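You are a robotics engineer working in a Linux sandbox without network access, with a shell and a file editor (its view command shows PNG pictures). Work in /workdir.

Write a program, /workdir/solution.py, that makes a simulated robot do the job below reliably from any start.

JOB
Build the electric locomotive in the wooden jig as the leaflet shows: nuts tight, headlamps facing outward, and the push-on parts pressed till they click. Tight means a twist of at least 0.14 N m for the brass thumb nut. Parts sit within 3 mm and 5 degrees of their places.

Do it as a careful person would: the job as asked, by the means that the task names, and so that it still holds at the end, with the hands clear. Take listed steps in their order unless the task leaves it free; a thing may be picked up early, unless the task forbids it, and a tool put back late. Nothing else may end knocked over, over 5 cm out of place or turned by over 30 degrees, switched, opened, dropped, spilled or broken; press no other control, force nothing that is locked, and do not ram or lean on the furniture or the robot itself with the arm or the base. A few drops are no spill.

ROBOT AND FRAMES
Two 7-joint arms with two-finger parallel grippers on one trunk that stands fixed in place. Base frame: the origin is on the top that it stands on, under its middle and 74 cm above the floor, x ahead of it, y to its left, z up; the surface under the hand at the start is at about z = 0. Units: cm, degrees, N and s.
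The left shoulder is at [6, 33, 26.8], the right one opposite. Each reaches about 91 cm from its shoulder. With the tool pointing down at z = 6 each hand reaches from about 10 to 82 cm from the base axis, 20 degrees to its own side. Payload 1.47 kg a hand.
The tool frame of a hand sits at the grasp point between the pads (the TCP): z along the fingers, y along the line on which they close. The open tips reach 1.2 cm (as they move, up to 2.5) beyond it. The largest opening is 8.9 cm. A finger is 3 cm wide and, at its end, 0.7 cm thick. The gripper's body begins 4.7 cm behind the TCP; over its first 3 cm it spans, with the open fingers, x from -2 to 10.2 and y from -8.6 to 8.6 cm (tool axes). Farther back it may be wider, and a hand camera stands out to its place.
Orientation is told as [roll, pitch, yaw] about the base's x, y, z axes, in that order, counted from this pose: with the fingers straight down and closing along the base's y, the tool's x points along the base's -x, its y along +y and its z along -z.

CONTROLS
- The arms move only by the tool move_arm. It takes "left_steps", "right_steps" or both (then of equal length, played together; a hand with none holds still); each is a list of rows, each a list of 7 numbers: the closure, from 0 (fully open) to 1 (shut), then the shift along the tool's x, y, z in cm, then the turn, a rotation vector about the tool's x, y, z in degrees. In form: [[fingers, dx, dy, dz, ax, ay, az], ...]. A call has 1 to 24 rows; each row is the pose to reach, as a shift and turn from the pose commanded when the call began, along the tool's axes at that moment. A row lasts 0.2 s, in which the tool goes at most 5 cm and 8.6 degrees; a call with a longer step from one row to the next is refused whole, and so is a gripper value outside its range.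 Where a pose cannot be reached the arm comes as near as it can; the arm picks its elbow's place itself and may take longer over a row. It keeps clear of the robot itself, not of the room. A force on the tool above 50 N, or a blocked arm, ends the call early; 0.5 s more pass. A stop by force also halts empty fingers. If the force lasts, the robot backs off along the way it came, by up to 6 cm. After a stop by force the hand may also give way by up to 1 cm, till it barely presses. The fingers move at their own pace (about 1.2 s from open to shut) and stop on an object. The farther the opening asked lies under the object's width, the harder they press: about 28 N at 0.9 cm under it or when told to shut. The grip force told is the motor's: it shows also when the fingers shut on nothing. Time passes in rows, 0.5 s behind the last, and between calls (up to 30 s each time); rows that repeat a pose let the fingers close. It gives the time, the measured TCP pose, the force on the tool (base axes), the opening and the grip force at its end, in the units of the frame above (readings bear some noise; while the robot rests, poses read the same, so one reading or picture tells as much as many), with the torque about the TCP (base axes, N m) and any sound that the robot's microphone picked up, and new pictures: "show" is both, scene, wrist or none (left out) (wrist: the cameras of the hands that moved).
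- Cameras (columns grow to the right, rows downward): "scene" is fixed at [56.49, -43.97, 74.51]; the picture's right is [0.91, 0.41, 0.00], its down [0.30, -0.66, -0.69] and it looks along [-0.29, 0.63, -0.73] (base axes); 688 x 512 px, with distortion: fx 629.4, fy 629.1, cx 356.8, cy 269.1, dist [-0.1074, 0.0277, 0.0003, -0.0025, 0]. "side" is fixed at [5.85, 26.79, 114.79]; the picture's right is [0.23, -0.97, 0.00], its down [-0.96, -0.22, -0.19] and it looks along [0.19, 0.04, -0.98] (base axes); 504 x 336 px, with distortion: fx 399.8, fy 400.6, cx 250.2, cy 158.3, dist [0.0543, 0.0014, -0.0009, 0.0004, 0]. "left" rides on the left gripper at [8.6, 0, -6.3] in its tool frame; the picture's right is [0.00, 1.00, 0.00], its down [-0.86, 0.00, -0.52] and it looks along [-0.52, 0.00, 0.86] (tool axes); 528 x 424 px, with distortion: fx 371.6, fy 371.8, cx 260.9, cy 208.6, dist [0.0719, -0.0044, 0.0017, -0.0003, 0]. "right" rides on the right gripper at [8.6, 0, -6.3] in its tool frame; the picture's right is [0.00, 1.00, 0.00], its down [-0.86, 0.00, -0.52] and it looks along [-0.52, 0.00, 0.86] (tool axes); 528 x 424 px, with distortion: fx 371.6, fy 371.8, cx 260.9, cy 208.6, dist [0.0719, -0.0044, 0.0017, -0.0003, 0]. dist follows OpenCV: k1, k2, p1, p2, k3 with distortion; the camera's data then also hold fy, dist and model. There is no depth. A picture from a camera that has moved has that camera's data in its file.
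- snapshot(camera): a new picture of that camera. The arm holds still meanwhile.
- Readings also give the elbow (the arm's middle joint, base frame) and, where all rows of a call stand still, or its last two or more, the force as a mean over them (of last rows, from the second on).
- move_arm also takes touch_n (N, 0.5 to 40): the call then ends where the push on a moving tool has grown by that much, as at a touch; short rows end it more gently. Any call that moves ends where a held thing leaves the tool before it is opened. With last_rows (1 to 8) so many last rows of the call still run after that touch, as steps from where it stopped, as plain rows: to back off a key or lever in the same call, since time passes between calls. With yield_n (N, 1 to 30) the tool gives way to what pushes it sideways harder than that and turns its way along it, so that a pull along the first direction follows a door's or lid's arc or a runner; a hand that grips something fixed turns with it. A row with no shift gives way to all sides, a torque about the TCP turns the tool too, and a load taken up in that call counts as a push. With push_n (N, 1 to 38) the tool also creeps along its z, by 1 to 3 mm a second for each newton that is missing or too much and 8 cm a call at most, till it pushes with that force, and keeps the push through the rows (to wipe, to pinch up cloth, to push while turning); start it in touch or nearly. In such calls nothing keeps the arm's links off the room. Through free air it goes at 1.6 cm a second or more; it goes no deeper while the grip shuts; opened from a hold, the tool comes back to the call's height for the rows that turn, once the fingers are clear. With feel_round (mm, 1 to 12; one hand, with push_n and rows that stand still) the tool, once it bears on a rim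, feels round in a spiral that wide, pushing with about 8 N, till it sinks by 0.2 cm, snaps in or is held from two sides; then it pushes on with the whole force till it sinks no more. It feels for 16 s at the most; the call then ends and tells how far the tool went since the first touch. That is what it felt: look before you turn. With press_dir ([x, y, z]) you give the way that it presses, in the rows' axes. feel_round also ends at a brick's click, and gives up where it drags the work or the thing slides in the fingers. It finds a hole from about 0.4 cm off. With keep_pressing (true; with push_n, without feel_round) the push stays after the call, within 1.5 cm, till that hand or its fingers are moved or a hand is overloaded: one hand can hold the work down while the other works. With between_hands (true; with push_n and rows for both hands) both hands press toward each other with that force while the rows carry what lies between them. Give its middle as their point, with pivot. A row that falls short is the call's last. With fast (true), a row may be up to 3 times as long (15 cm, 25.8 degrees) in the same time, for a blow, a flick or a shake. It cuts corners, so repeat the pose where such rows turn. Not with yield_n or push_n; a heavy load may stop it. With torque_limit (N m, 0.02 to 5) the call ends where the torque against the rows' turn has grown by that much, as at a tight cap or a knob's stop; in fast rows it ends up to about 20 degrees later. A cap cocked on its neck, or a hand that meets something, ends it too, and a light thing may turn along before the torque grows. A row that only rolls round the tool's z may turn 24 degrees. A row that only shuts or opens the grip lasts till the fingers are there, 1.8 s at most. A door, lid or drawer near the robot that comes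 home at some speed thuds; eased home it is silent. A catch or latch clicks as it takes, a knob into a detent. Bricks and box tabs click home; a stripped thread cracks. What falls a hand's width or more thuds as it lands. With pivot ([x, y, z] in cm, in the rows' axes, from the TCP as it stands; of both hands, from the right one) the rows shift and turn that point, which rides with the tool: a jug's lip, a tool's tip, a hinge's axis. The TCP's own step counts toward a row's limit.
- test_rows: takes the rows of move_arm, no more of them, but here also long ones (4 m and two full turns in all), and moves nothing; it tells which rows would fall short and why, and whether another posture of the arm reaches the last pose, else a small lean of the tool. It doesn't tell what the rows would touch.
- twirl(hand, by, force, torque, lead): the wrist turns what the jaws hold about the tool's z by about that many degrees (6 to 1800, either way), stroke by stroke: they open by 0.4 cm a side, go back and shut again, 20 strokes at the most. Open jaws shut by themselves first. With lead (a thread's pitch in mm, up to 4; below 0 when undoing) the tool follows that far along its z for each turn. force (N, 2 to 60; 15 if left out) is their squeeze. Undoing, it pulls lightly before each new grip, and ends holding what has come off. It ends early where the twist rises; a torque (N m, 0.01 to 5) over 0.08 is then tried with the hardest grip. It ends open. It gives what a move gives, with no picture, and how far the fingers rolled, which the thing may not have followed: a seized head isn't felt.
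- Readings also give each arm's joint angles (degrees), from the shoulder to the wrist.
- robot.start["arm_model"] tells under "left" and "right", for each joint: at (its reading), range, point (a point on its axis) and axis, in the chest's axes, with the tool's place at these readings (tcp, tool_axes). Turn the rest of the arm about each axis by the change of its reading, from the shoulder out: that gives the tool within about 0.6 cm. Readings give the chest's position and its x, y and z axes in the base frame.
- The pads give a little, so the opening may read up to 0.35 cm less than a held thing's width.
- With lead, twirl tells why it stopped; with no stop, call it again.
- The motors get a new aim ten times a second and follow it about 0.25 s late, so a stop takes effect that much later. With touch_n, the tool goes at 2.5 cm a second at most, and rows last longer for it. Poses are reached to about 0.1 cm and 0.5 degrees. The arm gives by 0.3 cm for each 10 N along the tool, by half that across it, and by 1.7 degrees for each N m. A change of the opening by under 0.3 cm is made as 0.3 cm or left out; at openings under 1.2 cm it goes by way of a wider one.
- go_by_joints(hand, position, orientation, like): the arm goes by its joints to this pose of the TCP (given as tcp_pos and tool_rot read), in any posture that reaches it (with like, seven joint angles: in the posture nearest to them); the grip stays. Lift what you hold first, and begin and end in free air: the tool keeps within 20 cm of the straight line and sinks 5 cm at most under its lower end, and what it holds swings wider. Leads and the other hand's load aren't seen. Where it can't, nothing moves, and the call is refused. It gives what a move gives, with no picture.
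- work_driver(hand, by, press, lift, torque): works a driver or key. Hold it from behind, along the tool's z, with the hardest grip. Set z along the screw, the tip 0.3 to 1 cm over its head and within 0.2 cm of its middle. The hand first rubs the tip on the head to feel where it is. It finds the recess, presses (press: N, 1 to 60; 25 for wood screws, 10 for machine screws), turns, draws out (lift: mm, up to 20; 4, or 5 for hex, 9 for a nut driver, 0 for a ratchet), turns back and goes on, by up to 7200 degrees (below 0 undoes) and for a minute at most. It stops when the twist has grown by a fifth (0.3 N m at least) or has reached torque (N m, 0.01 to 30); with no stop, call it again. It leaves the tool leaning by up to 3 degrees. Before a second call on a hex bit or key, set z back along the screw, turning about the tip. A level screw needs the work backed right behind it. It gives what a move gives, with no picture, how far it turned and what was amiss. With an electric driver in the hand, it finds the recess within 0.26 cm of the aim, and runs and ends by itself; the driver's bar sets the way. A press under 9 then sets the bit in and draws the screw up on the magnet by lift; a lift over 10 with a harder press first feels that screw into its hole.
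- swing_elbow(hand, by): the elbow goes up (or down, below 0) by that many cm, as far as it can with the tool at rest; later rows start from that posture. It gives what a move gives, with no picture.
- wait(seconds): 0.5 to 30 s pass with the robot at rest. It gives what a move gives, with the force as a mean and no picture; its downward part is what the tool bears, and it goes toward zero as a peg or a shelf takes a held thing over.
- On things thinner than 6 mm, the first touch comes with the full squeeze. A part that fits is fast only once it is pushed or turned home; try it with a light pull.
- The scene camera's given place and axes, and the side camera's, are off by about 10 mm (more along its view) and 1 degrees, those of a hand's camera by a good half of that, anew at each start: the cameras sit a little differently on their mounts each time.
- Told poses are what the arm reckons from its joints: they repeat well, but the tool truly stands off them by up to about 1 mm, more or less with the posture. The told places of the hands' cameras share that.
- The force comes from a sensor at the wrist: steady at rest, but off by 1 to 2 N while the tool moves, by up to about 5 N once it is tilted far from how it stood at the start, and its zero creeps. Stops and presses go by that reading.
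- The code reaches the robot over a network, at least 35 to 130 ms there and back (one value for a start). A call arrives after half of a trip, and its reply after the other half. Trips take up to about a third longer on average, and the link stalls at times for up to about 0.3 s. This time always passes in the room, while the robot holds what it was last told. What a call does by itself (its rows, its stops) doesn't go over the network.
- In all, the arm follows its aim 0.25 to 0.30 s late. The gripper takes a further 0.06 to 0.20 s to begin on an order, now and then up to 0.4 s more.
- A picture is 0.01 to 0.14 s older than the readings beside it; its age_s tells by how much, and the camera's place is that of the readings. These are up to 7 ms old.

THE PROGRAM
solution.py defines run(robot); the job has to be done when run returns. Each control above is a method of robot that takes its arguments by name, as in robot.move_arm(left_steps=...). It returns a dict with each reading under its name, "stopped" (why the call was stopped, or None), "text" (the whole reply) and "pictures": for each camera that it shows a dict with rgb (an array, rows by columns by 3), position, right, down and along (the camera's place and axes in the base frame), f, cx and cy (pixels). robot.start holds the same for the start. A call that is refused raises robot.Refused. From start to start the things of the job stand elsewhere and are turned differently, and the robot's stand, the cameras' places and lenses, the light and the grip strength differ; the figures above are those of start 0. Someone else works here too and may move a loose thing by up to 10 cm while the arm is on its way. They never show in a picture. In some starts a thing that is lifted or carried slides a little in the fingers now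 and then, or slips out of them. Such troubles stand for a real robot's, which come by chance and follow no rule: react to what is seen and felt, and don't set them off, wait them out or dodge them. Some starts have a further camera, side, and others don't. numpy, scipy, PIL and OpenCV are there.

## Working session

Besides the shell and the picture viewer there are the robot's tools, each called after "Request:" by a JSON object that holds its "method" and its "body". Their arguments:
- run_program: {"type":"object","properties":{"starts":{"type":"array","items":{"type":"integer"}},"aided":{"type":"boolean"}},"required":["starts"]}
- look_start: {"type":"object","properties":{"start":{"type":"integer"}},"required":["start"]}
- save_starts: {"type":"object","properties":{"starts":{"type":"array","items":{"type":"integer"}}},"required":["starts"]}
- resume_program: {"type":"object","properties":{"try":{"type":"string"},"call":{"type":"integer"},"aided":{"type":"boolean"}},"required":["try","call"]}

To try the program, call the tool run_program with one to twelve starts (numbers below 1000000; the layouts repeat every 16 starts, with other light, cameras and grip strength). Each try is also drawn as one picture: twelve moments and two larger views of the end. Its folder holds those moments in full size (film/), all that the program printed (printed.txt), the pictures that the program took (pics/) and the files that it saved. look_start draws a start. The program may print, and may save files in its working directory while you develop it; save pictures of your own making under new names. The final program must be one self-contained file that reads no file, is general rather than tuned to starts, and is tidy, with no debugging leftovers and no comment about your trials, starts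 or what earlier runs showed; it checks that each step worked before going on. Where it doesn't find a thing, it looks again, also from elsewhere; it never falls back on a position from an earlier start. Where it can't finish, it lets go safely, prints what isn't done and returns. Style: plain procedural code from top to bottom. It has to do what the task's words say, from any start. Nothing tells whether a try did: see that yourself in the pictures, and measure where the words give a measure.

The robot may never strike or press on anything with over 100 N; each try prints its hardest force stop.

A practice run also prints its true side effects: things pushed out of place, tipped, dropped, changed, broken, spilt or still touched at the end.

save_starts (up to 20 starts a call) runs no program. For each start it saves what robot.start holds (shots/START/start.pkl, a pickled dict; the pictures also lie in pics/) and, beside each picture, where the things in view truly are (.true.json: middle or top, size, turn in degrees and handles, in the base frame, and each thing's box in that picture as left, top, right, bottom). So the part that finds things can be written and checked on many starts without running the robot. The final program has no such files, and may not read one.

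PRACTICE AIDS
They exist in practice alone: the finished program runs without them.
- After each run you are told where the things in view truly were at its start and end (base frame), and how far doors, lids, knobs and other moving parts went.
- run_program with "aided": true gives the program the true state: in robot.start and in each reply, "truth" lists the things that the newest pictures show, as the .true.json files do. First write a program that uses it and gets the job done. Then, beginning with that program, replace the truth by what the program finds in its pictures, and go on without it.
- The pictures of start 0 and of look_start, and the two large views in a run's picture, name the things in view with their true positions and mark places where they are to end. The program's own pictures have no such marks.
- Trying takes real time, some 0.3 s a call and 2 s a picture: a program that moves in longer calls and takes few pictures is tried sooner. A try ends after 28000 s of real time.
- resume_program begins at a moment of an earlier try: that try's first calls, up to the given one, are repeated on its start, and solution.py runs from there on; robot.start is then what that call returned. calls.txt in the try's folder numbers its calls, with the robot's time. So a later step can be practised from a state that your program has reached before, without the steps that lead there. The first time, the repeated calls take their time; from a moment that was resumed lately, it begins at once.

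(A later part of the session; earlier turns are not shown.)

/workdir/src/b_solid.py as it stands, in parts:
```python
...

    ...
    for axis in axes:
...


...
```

View /workdir/v/leaf0.png

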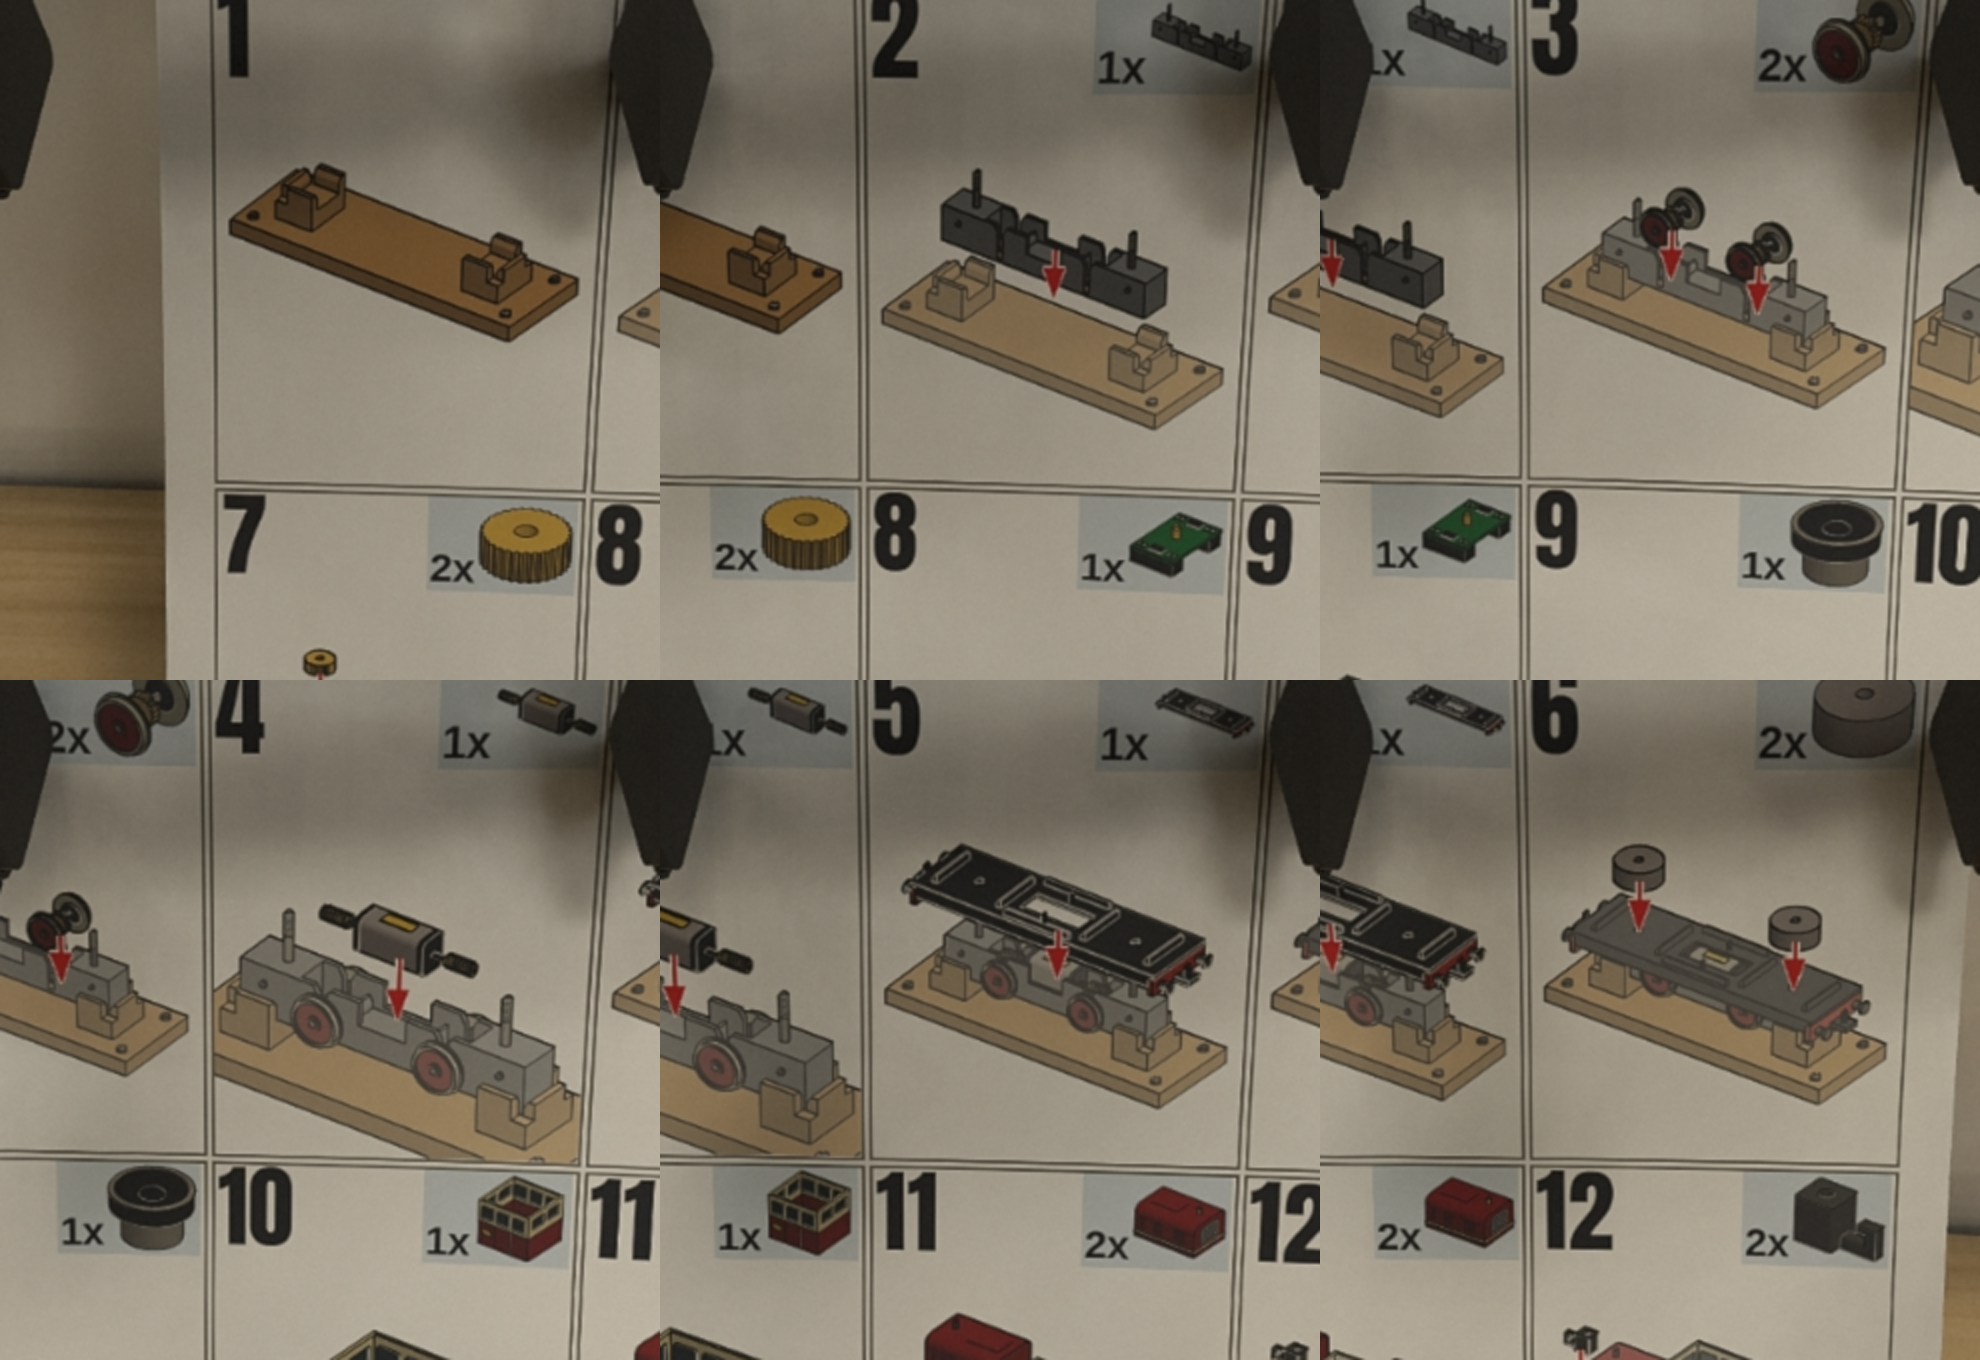

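View /workdir/v/p_a.png

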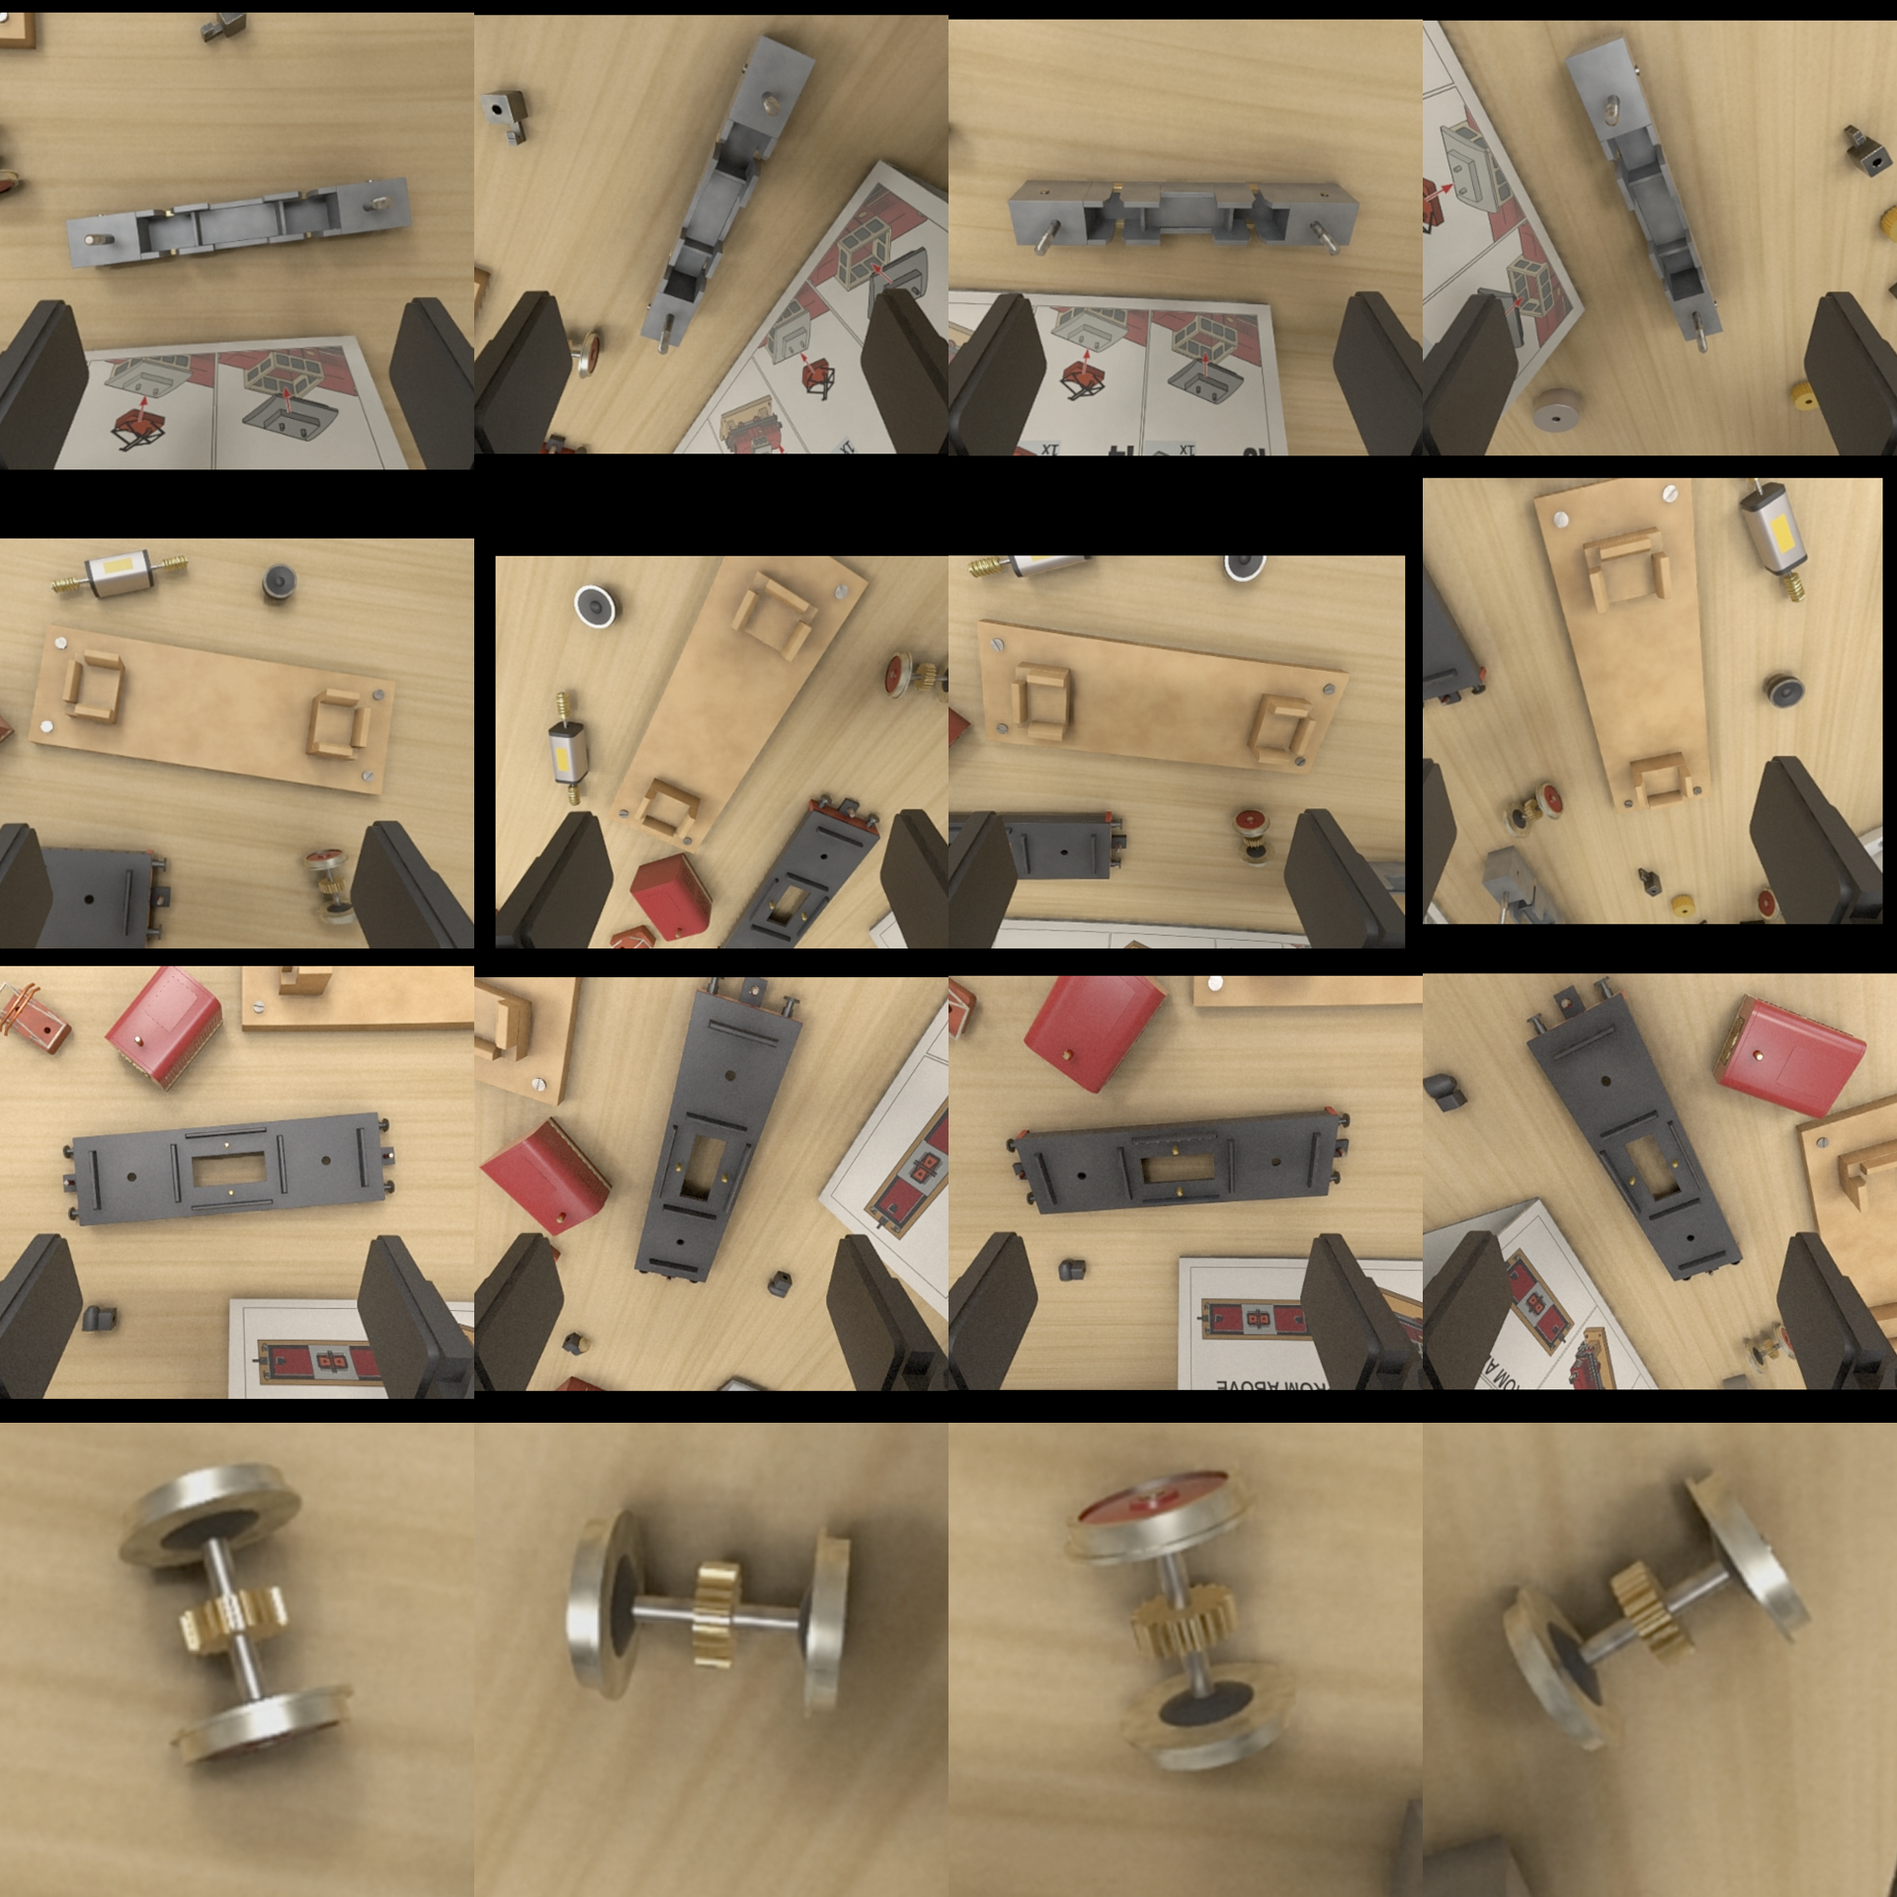

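View /workdir/v/p_b.png

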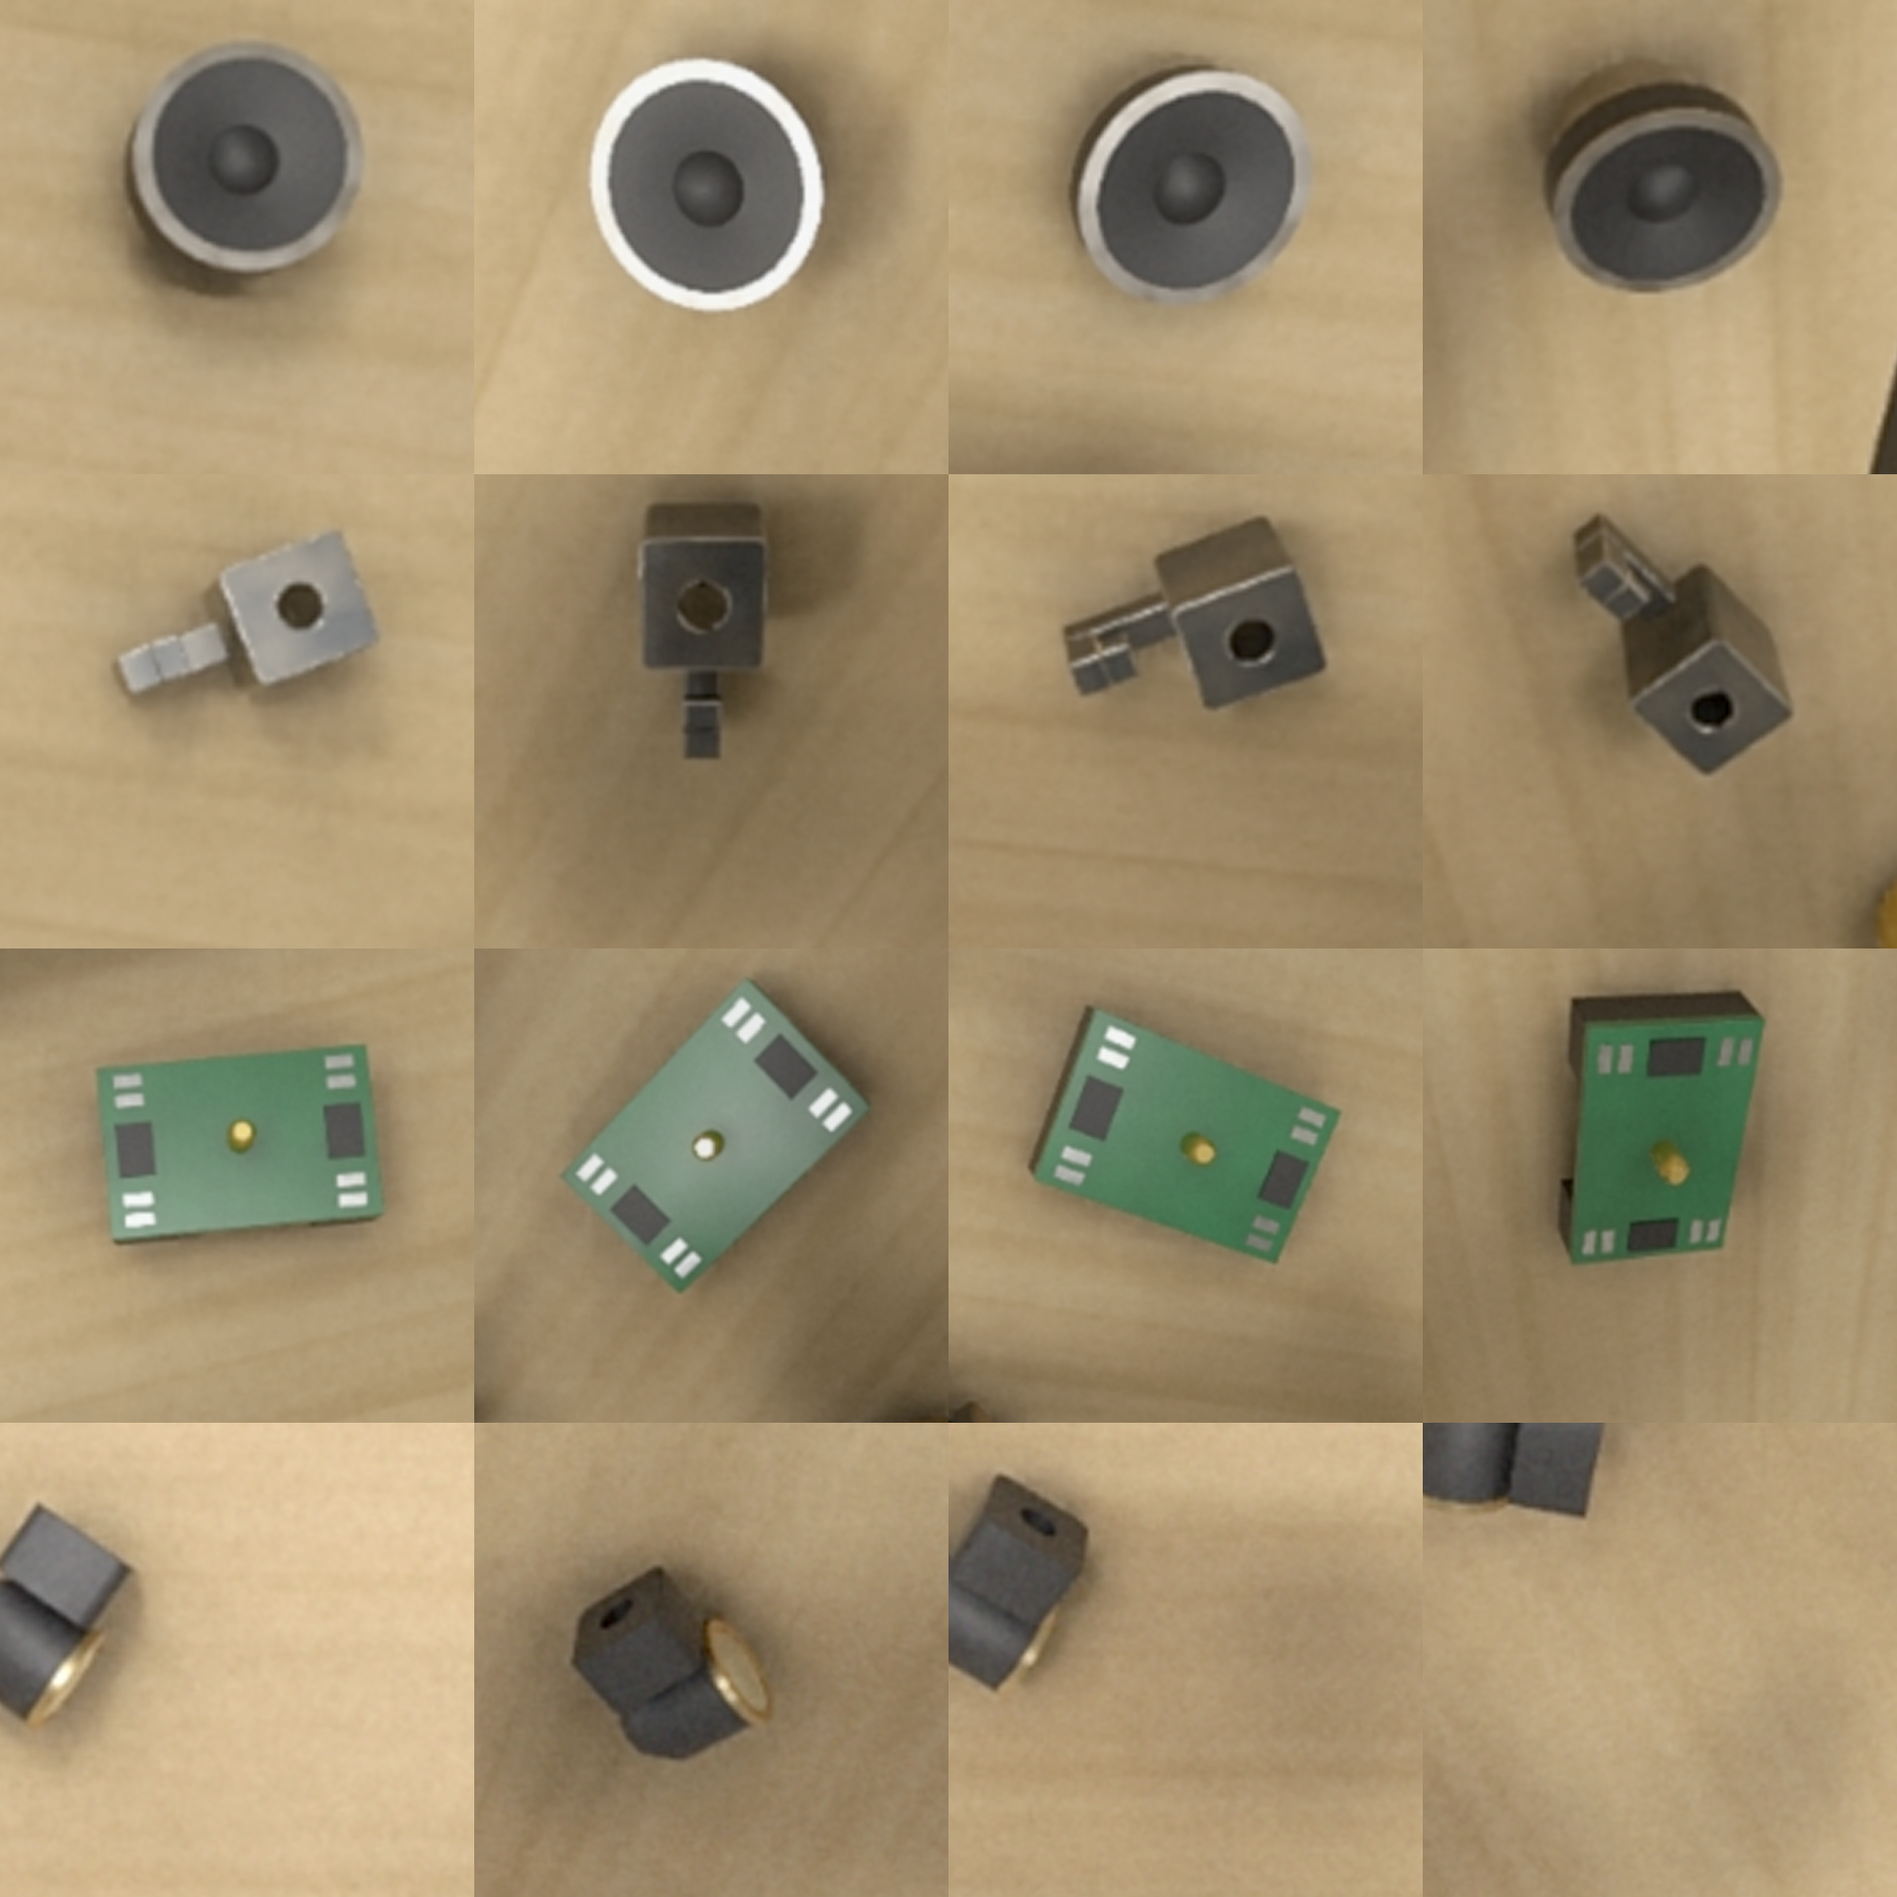

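View /workdir/v/p_c.png

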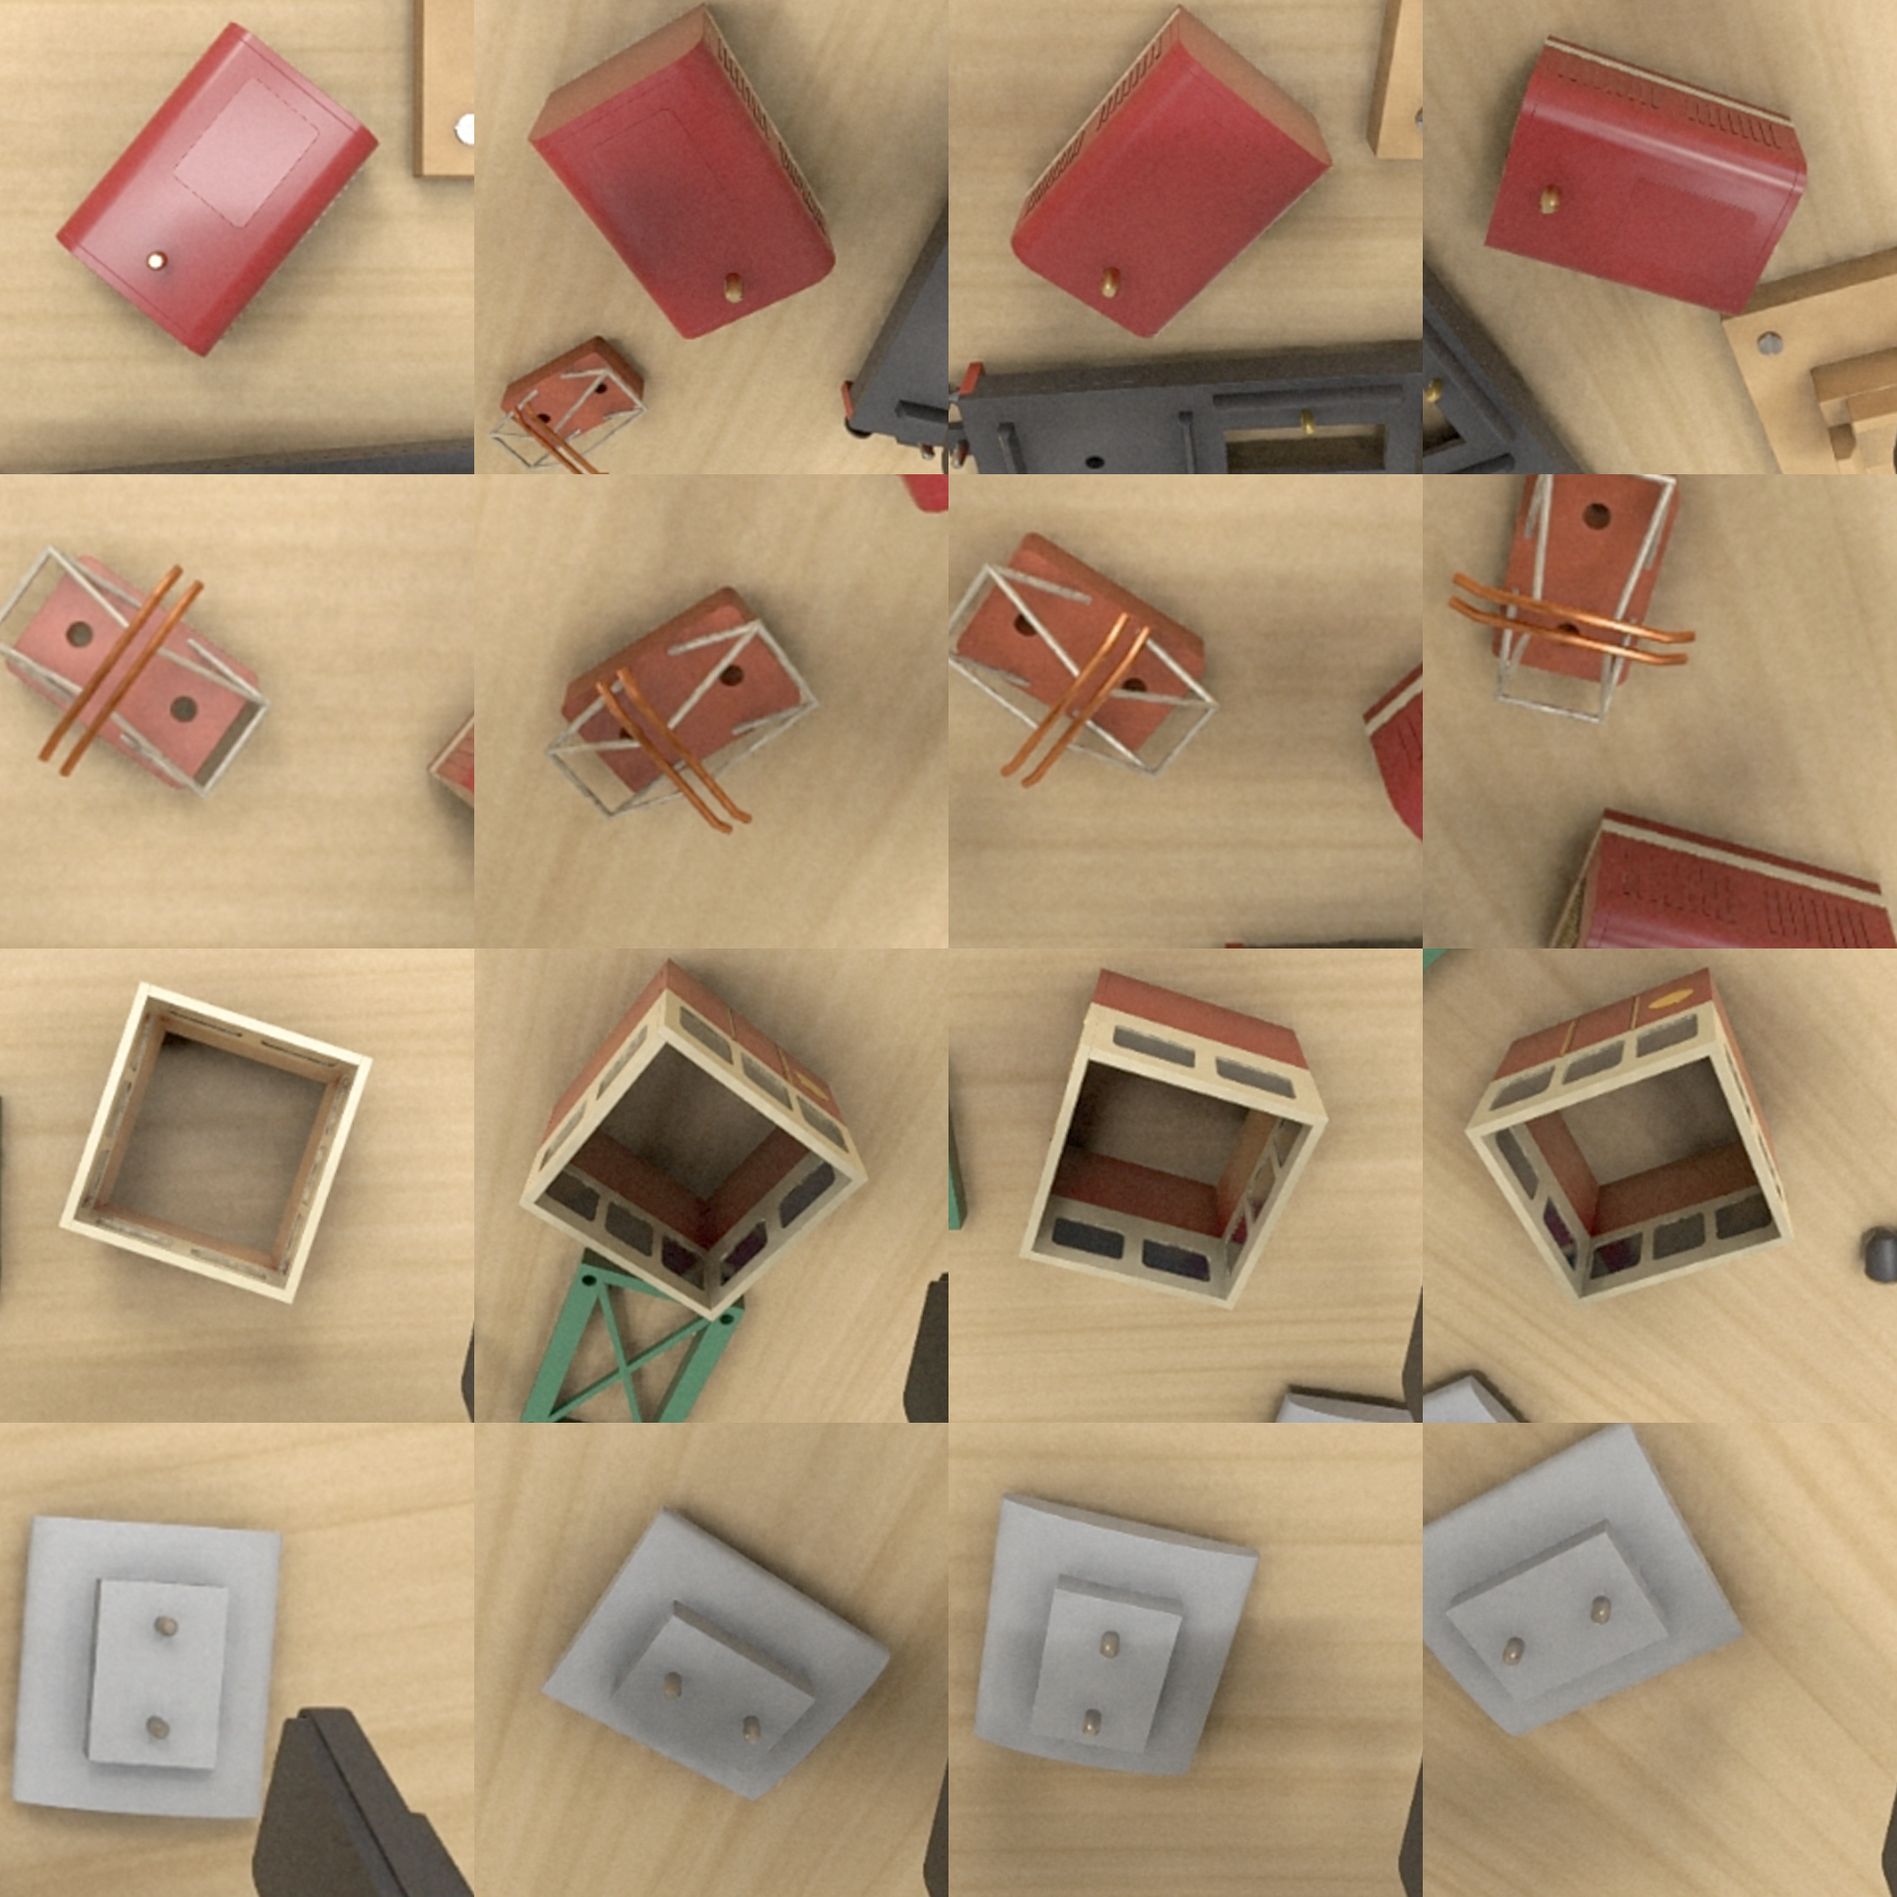

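```bash
cd /workdir && cat >> src/c_parts.py <<'EOF'


def shape_wheelset():
    wheel = (rod("y", 0, 1.45, 1.45, 1.33, 1.46, "nickel") + rod("y", 0, 1.45, 1.3, 1.46, 1.83, "nickel")
             + rod("y", 0, 1.45, 1.12, 1.85, 1.85, "red") + rod("y", 0, 1.45, 0.7, 1.25, 1.33, "black"))
    return (mirrored("y", wheel) + rod("y", 0, 1.45, 0.2, -1.25, 1.25, "steel")
            + rod("y", 0, 1.45, 0.8, -0.28, 0.28, "brass"))


def shape_motor():
    can = [(0.85, 0.45), (0.85, 1.55), (0.45, 2.0), (-0.45, 2.0), (-0.85, 1.55), (-0.85, 0.45), (-0.45, 0), (0.45, 0)]
    end = (bar("x", can, 1.6, 1.9, "black") + rod("x", 0, 1.0, 0.12, 1.9, 2.9, "steel")
           + rod("x", 0, 1.0, 0.4, 2.9, 4.5, "brass"))
    return bar("x", can, -1.6, 1.6, "steel") + mirrored("x", end) + box(-0.9, 0.9, -0.41, 0.41, 2.02, 2.02, "yellow")


def shape_disc():
    return rod("z", 0, 0, 1.7, 0, 1.4, "lead") + rod("z", 0, 0, 0.28, 1.4, 1.4, "hole")


def shape_nut():
    return rod("z", 0, 0, 1.09, 0, 1.1, "brass") + rod("z", 0, 0, 0.27, 1.1, 1.1, "hole")


def shape_board():
    pads = box(0.62, 0.82, 1.45, 1.85, 1.05, 1.05, "steel") + box(0.92, 1.12, 1.45, 1.85, 1.05, 1.05, "steel")
    end = box(-1.3, 1.3, 1.0, 2.05, 0, 0.9, "black") + box(-0.4, 0.4, 1.33, 1.88, 1.05, 1.05, "black")
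    return (box(-1.3, 1.3, -2.05, 2.05, 0.9, 1.05, "green") + mirrored("y", end) + mirrored("xy", pads)
            + pin(0, 0, 0.19, 1.05, 1.7, "brass"))


def shape_speaker():
    return (rod("z", 0, 0, 0.7, 0, 0.9, "nickel") + rod("z", 0, 0, 1.1, 0.9, 1.4, "black")
            + rod("z", 0, 0, 1.1, 1.4, 1.4, "steel") + rod("z", 0, 0, 0.93, 1.4, 1.4, "black"))


def shape_cab():
    def windows(axis, face, spans):
        return sum((bar(axis, rectangle(a, b, 3.45, 4.7), face, face, "glass") for a, b in spans), [])
    side = (box(-2.95, 2.95, 2.5, 2.8, 0, 3.0, "red") + box(-2.95, 2.95, 2.5, 2.8, 3.0, 5.2, "cream")
            + windows("y", 2.8, [(-2.4, -1.0), (-0.7, 0.7), (1.0, 2.4)]))
    end = (box(2.65, 2.95, -2.5, 2.5, 0, 3.0, "red") + box(2.65, 2.95, -2.5, 2.5, 3.0, 5.2, "cream")
           + windows("x", 2.95, [(-2.1, -0.25), (0.25, 2.1)]))
    return mirrored("y", side) + mirrored("x", end)


def shape_bonnet():
    shell = [(-2.2, 0), (2.2, 0)] + arc(1.4, 2.5, 0.8, 0, 90, 5) + arc(-1.4, 2.5, 0.8, 90, 180, 5)
    return (bar("x", shell, -3.1, 3.1, "red") + pin(2.1, 0, 0.19, 3.3, 3.9, "brass")
            + box(3.1, 3.1, -1.3, 1.3, 0.9, 2.6, "grille") + mirrored("y", box(-3.05, 3.05, 2.2, 2.2, 0.45, 0.7, "cream")))


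def shape_coupling():
    return (box(-0.6, 0.6, -0.6, 0.6, 0, 1.5, "iron") + rod("z", 0, 0, 0.2, 1.5, 1.5, "hole")
            + box(0.6, 1.8, -0.18, 0.18, 0.05, 0.4, "iron") + box(1.45, 1.8, -0.18, 0.18, 0.4, 1.0, "iron")
            + box(1.15, 1.45, -0.18, 0.18, 0.7, 1.0, "iron"))


def shape_roof():
    vault = [(-2.9, 0.8), (2.9, 0.8), (2.9, 1.1), (2.0, 1.35), (0.9, 1.5), (-0.9, 1.5), (-2.0, 1.35), (-2.9, 1.1)]
    return (box(-2.6, 2.6, -2.45, 2.45, 0, 0.8, "silver") + bar("x", vault, -3.3, 3.3, "silver")
            + box(-1.95, 1.95, -1.3, 1.3, 1.2, 2.05, "silver") + mirrored("x", pin(1.0, 0, 0.19, 2.05, 2.7, "steel")))


def shape_pantograph():
    base = [(1.6, 0.9), (1.8, 0.7), (1.8, -0.7), (1.6, -0.9), (-1.6, -0.9), (-1.8, -0.7), (-1.8, 0.7), (-1.6, 0.9)]
    arms = wire((0.8, 0.72, 0.95), (1.75, 0.75, 2.0), "steel") + wire((1.75, 0.75, 2.0), (0.1, 0.3, 3.1), "steel")
    bow = wire((0.15, -1.2, 3.2), (0.15, 1.2, 3.2), "copper")
    end = rod("z", 1.0, 0, 0.21, 0.95, 0.95, "hole") + wire((1.75, -0.75, 2.0), (1.75, 0.75, 2.0), "steel") + bow
    return bar("z", base, 0, 0.95, "orange") + mirrored("x", end) + mirrored("xy", arms)


def shape_lamp():
    return (box(-0.6, 0.6, -0.61, 0.61, 0, 1.0, "black") + rod("x", 0, 1.45, 0.65, -0.62, 0.62, "black")
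            + rod("x", 0, 1.45, 0.66, 0.62, 0.75, "brass") + rod("x", 0, 1.45, 0.5, 0.75, 0.75, "cream")
            + rod("z", 0, 0, 0.2, -0.001, -0.001, "hole"))
EOF
python - <<'EOF'
s=open('/workdir/src/b_solid.py').read()
s=s.replace('''def mirrored(''','''def wire(start, end, paint):
    along = unit(np.subtract(end, start))
    side = unit(np.cross(along, UP))
    ring = np.array(arc(0, 0, 0.06, 0, 315, 8)) @ np.array([side, np.cross(along, side)])
    return [(ring + start, ring + end, paint, False)]


def mirrored(''')
open('/workdir/src/b_solid.py','w').write(s)
EOF
cat > fitdim.py <<'EOF'
from dev import *
import scipy.sparse as sp
SRC=open('src/c_parts.py').read()
class Shape:
    def __init__(s,kind,fixed=()):
        s.kind=kind; s.node=[n for n in ast.parse(SRC).body if isinstance(n,ast.FunctionDef) and n.name=='shape_'+kind][0]
        s.consts=[c for c in ast.walk(s.node) if isinstance(c,ast.Constant) and isinstance(c.value,float) and c.value>0.01]
        s.keys=sorted({c.value for c in s.consts}); s.idx=[s.keys.index(c.value) for c in s.consts]
        s.val=np.array(s.keys); s.sig=np.array([1e-4 if k in fixed or fixed=='all' else .25 for k in s.keys]); s.rebuild()
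    def solids(s,val):
        for c,i in zip(s.consts,s.idx): c.value=float(val[i])
        g=dict(globals()); exec(compile(ast.Module([s.node],[]),'x','exec'),g); return g['shape_'+s.kind]()
    def rebuild(s):
        so=s.solids(s.val); m=MODELS[s.kind]=build_model(so); C=np.vstack([np.vstack(x[:2]) for x in so]); off=np.cumsum([0]+[2*len(x[0]) for x in so])
        D=np.stack([(np.vstack([np.vstack(x[:2]) for x in s.solids(s.val+1e-4*e)])-C)/1e-4 for e in np.eye(len(s.val))],-1)
        J=np.zeros((len(m['edge']),3,len(s.val)))
        for i,(p,a,o) in enumerate(zip(m['edge'],m['along'],m['owner'])):
            d=C[off[o]:off[o+1]]-p; t=d@a; r=norm(d-t[:,None]*a,axis=1)
            A=np.argmin(r+(t>0)*9); B=np.argmin(r+(t<=0)*9); f=-t[A]/(t[B]-t[A]); J[i]=D[off[o]+A]*(1-f)+D[off[o]+B]*f
        s.J=J
def joint(objs,views,shapes,reaches,mount_sig=(.6,.6,1.2,.6,.6,.6),jit=(.04,.04,.04,.08,.08,.08),focal=0.,verbose=True):
    """objs: list of dict(kind,T,views[idx],sig)"""
    hands=sorted({v['hand'] for v in views}); n=0; col={}
    def alloc(k,c):
        nonlocal n; col[k]=slice(n,n+c); n+=c
    for h in hands: alloc(h,6); alloc('f'+h,1)
    for i in range(len(objs)): alloc(('o',i),6)
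    for i in range(len(views)): alloc(('v',i),6)
    for k,s in shapes.items(): alloc(('s',k),len(s.val))
    sig=np.zeros(n); away=np.zeros(n)
    for h in hands: sig[col[h]]=mount_sig; sig[col['f'+h]]=focal+1e-6; away[col[h]]=gap(np.eye(4),state['mount'][h])*(mount_sig[0]>.1)
    for i,o in enumerate(objs): sig[col['o',i]]=o.get('sig',(2,2,.003,.01,.01,10))
    for i,v in enumerate(views): sig[col['v',i]]=jit; v.setdefault('told0',v['told'].copy()); away[col['v',i]]=gap(v['told0'],v['told'])
    for k,s in shapes.items(): sig[col['s',k]]=s.sig; away[col['s',k]]=s.val-np.array(s.keys)
    for reach in reaches:
        R=[];O=[];W=[]
        for oi,o in enumerate(objs):
            m=MODELS[o['kind']];T=o['T']
            for vi in o['views']:
                v=views[vi]; i=visible_edges(v,m,T,o.get('blockers',()),500)
                if len(i)<6: continue
                P=apply(T,m['edge'][i]); off,st,ac=edge_offsets(v,P,m['along'][i]@T[:3,:3].T,reach)
                A=np.zeros((len(i),n),np.float32); c=-pixel_rates(v,P,ac,camera(v)); A[:,col[v['hand']]]=c; A[:,col['v',vi]]=c
                A[:,col['f'+v['hand']]]=((project(v,P)-v['centre'])*ac).sum(1)[:,None]
                F=np.eye(4); F[:3,3]=T[:3,3]; A[:,col['o',oi]]=pixel_rates(v,P,ac,F)
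                if o['kind'] in shapes: A[:,col['s',o['kind']]]=np.einsum('ia,iak->ik',pixel_rates(v,P,ac,T)[:,:3],shapes[o['kind']].J[i])
                R.append(sp.csr_matrix(A));O.append(off);W.append(trust(st)*m['length'][i]/m['length'][i].mean())
        R=sp.vstack(R).astype(float);O=np.concatenate(O);W=np.concatenate(W); K=np.diag(1/sig**2); step=np.zeros(n)
        for sc in (reach,reach/2,reach/3,reach/4):
            w=W/(1+((O-R@step)/max(sc,.5))**2)**2; H=(R.T@R.multiply(w[:,None])).toarray()+K; step=np.linalg.solve(H,R.T@(w*O)-K@away)
        away+=step
        for h in hands: d=step[col[h]]; state['mount'][h]=state['mount'][h]@pose(d[:3],d[3:])
        for i,o in enumerate(objs): d=step[col['o',i]]; F=np.eye(4);F[:3,3]=o['T'][:3,3]; o['T']=F@pose(d[:3],d[3:])@inv(F)@o['T']
        for i,v in enumerate(views): d=step[col['v',i]]; v['told']=v['told']@pose(d[:3],d[3:]); v['focal']=v['focal']*(1+step[col['f'+v['hand']]])
        for k,s in shapes.items(): s.val=s.val+step[col['s',k]]; s.rebuild()
    e=np.sqrt(np.diag(inv(H)))
    if verbose:
        print('match',round(np.mean(W*np.exp(-((O-R@step)/.9)**2)),3),'jitter',np.std([away[col['v',i]] for i in range(len(views))],0).round(3))
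        for h in hands: print(h,gap(np.eye(4),state['mount'][h]).round(2),e[col[h]].round(2),away[col['f'+h]].round(4))
        for k,s in shapes.items(): print(k,' '.join(f'{a}>{b:.2f}'+('?' if c>.04 else '') for a,b,c,g in zip(s.keys,s.val,e[col['s',k]],s.sig) if g>1e-3))
np.set_printoptions(suppress=True,linewidth=200)
EOF
cat > t.py <<'EOF'
from fitdim import *
V=load_log('runs/004_start5/log.pkl')
print([(i,v['name']) for i,v in enumerate(V) if i==0 or V[i-1]['name']!=v['name']])
# initial mounts from single view fits on chassis / footplate
for k,T,name in (('chassis',flat(40.4,29.5,0,-83),'chassis'),('footplate',flat(40.4,-5.3,0,-85),'foot')):
    ms=[]
    for v in [v for v in V if v['name']==name]:
        F,m,e=refine(k,T,[v],[2,2,1,2,2,5],(25,20,12,8,6,4,2.5,1.5,1.5)); ms.append(gap(v['told'],T@inv(F)@v['told'])); print(k,ms[-1].round(2),round(m,2))
    d=np.median(ms,0); state['mount'][v['hand']]=pose(d[:3],d[3:])
init=dict(chassis=('chassis',40.4,29.5,-83),wheel=('wheelset',36.8,16,-66),foot=('footplate',40.4,-5.3,-85),bonnet=('bonnet',31.2,-9.5,-39),cab=('cab',38,-37.3,159),coupling=('coupling',29.6,28.7,-61),nut=('nut',26.7,34,0),board=('board',20,41.9,-9),speaker=('speaker',17.9,9.9,0),disc=('disc',5.6,43.8,0))
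objs=[]
for n,(k,x,y,a) in init.items():
    vs=[i for i,v in enumerate(V) if v['name']==n]; T=flat(x,y,0,a)
    if k=='coupling': T=T@flat(-.6,0)
    objs.append(dict(kind=k,T=T,views=vs))
joint(objs,V,{},(10,8,6,4,3,2,1.5),jit=(.1,.1,.1,.2,.2,.2))
for o in objs: print(o['kind'],o['T'][:2,3].round(2),yaw_of(o['T']).round(1))
pickle.dump((state['mount'],objs),open('fit5.pkl','wb'))
sheet([overlay(V[i],[(o['kind'],o['T'])],N=240) for o in objs for i in o['views']],8)
EOF
python t.py
```

```text
[(0, 'chassis'), (4, 'wheel'), (8, 'jig'), (12, 'motor'), (16, 'speaker'), (20, 'coupling'), (24, 'nut'), (28, 'board'), (32, 'disc'), (33, 'foot'), (37, 'bonnet'), (41, 'panto'), (45, 'lamp'), (49, 'cab'), (53, 'roof')]
chassis [ 0.65  0.73 -0.89  0.06 -1.76  0.26] 0.64
chassis [ 0.18  0.55 -0.67 -1.05 -0.5   0.21] 0.62
chassis [ 0.27  1.28 -0.89  1.15 -0.85  0.25] 0.54
chassis [-0.56  0.74 -0.72 -0.2   1.52  1.23] 0.64
footplate [ 0.46  1.03 -1.19 -0.2   0.24 -0.33] 0.76
footplate [ 0.77  0.9  -1.14 -0.19 -0.27 -0.55] 0.7
footplate [ 0.22 -3.04 -1.2  -8.95  0.64  0.08] 0.34
footplate [ 0.07  1.11 -1.12  0.18  0.86 -0.06] 0.65
match 0.615 jitter [0.014 0.027 0.075 0.058 0.038 0.024]
left [ 0.05  0.65 -0.67 -0.31 -0.16  0.16] [0.06 0.04 0.02 0.12 0.21 0.36] [-0.]
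right [ 0.48  1.18 -1.19  0.41  0.04 -0.04] [0.06 0.05 0.03 0.1  0.16 0.3 ] [-0.]
chassis [40.37 29.53] -82.9
wheelset [36.81 16.01] -65.9
footplate [40.29 -5.35] -85.3
bonnet [31.15 -9.43] -39.5
cab [ 37.94 -37.31] 158.7
coupling [29.22 29.26] -60.1
nut [26.68 34.03] -2.9
board [20.   41.97] -8.7
speaker [17.89  9.92] 3.1
disc [ 5.6 43.8] -0.0<string>:76: RuntimeWarning: invalid value encountered in scalar divide
<string>:84: RuntimeWarning: invalid value encountered in divide
```

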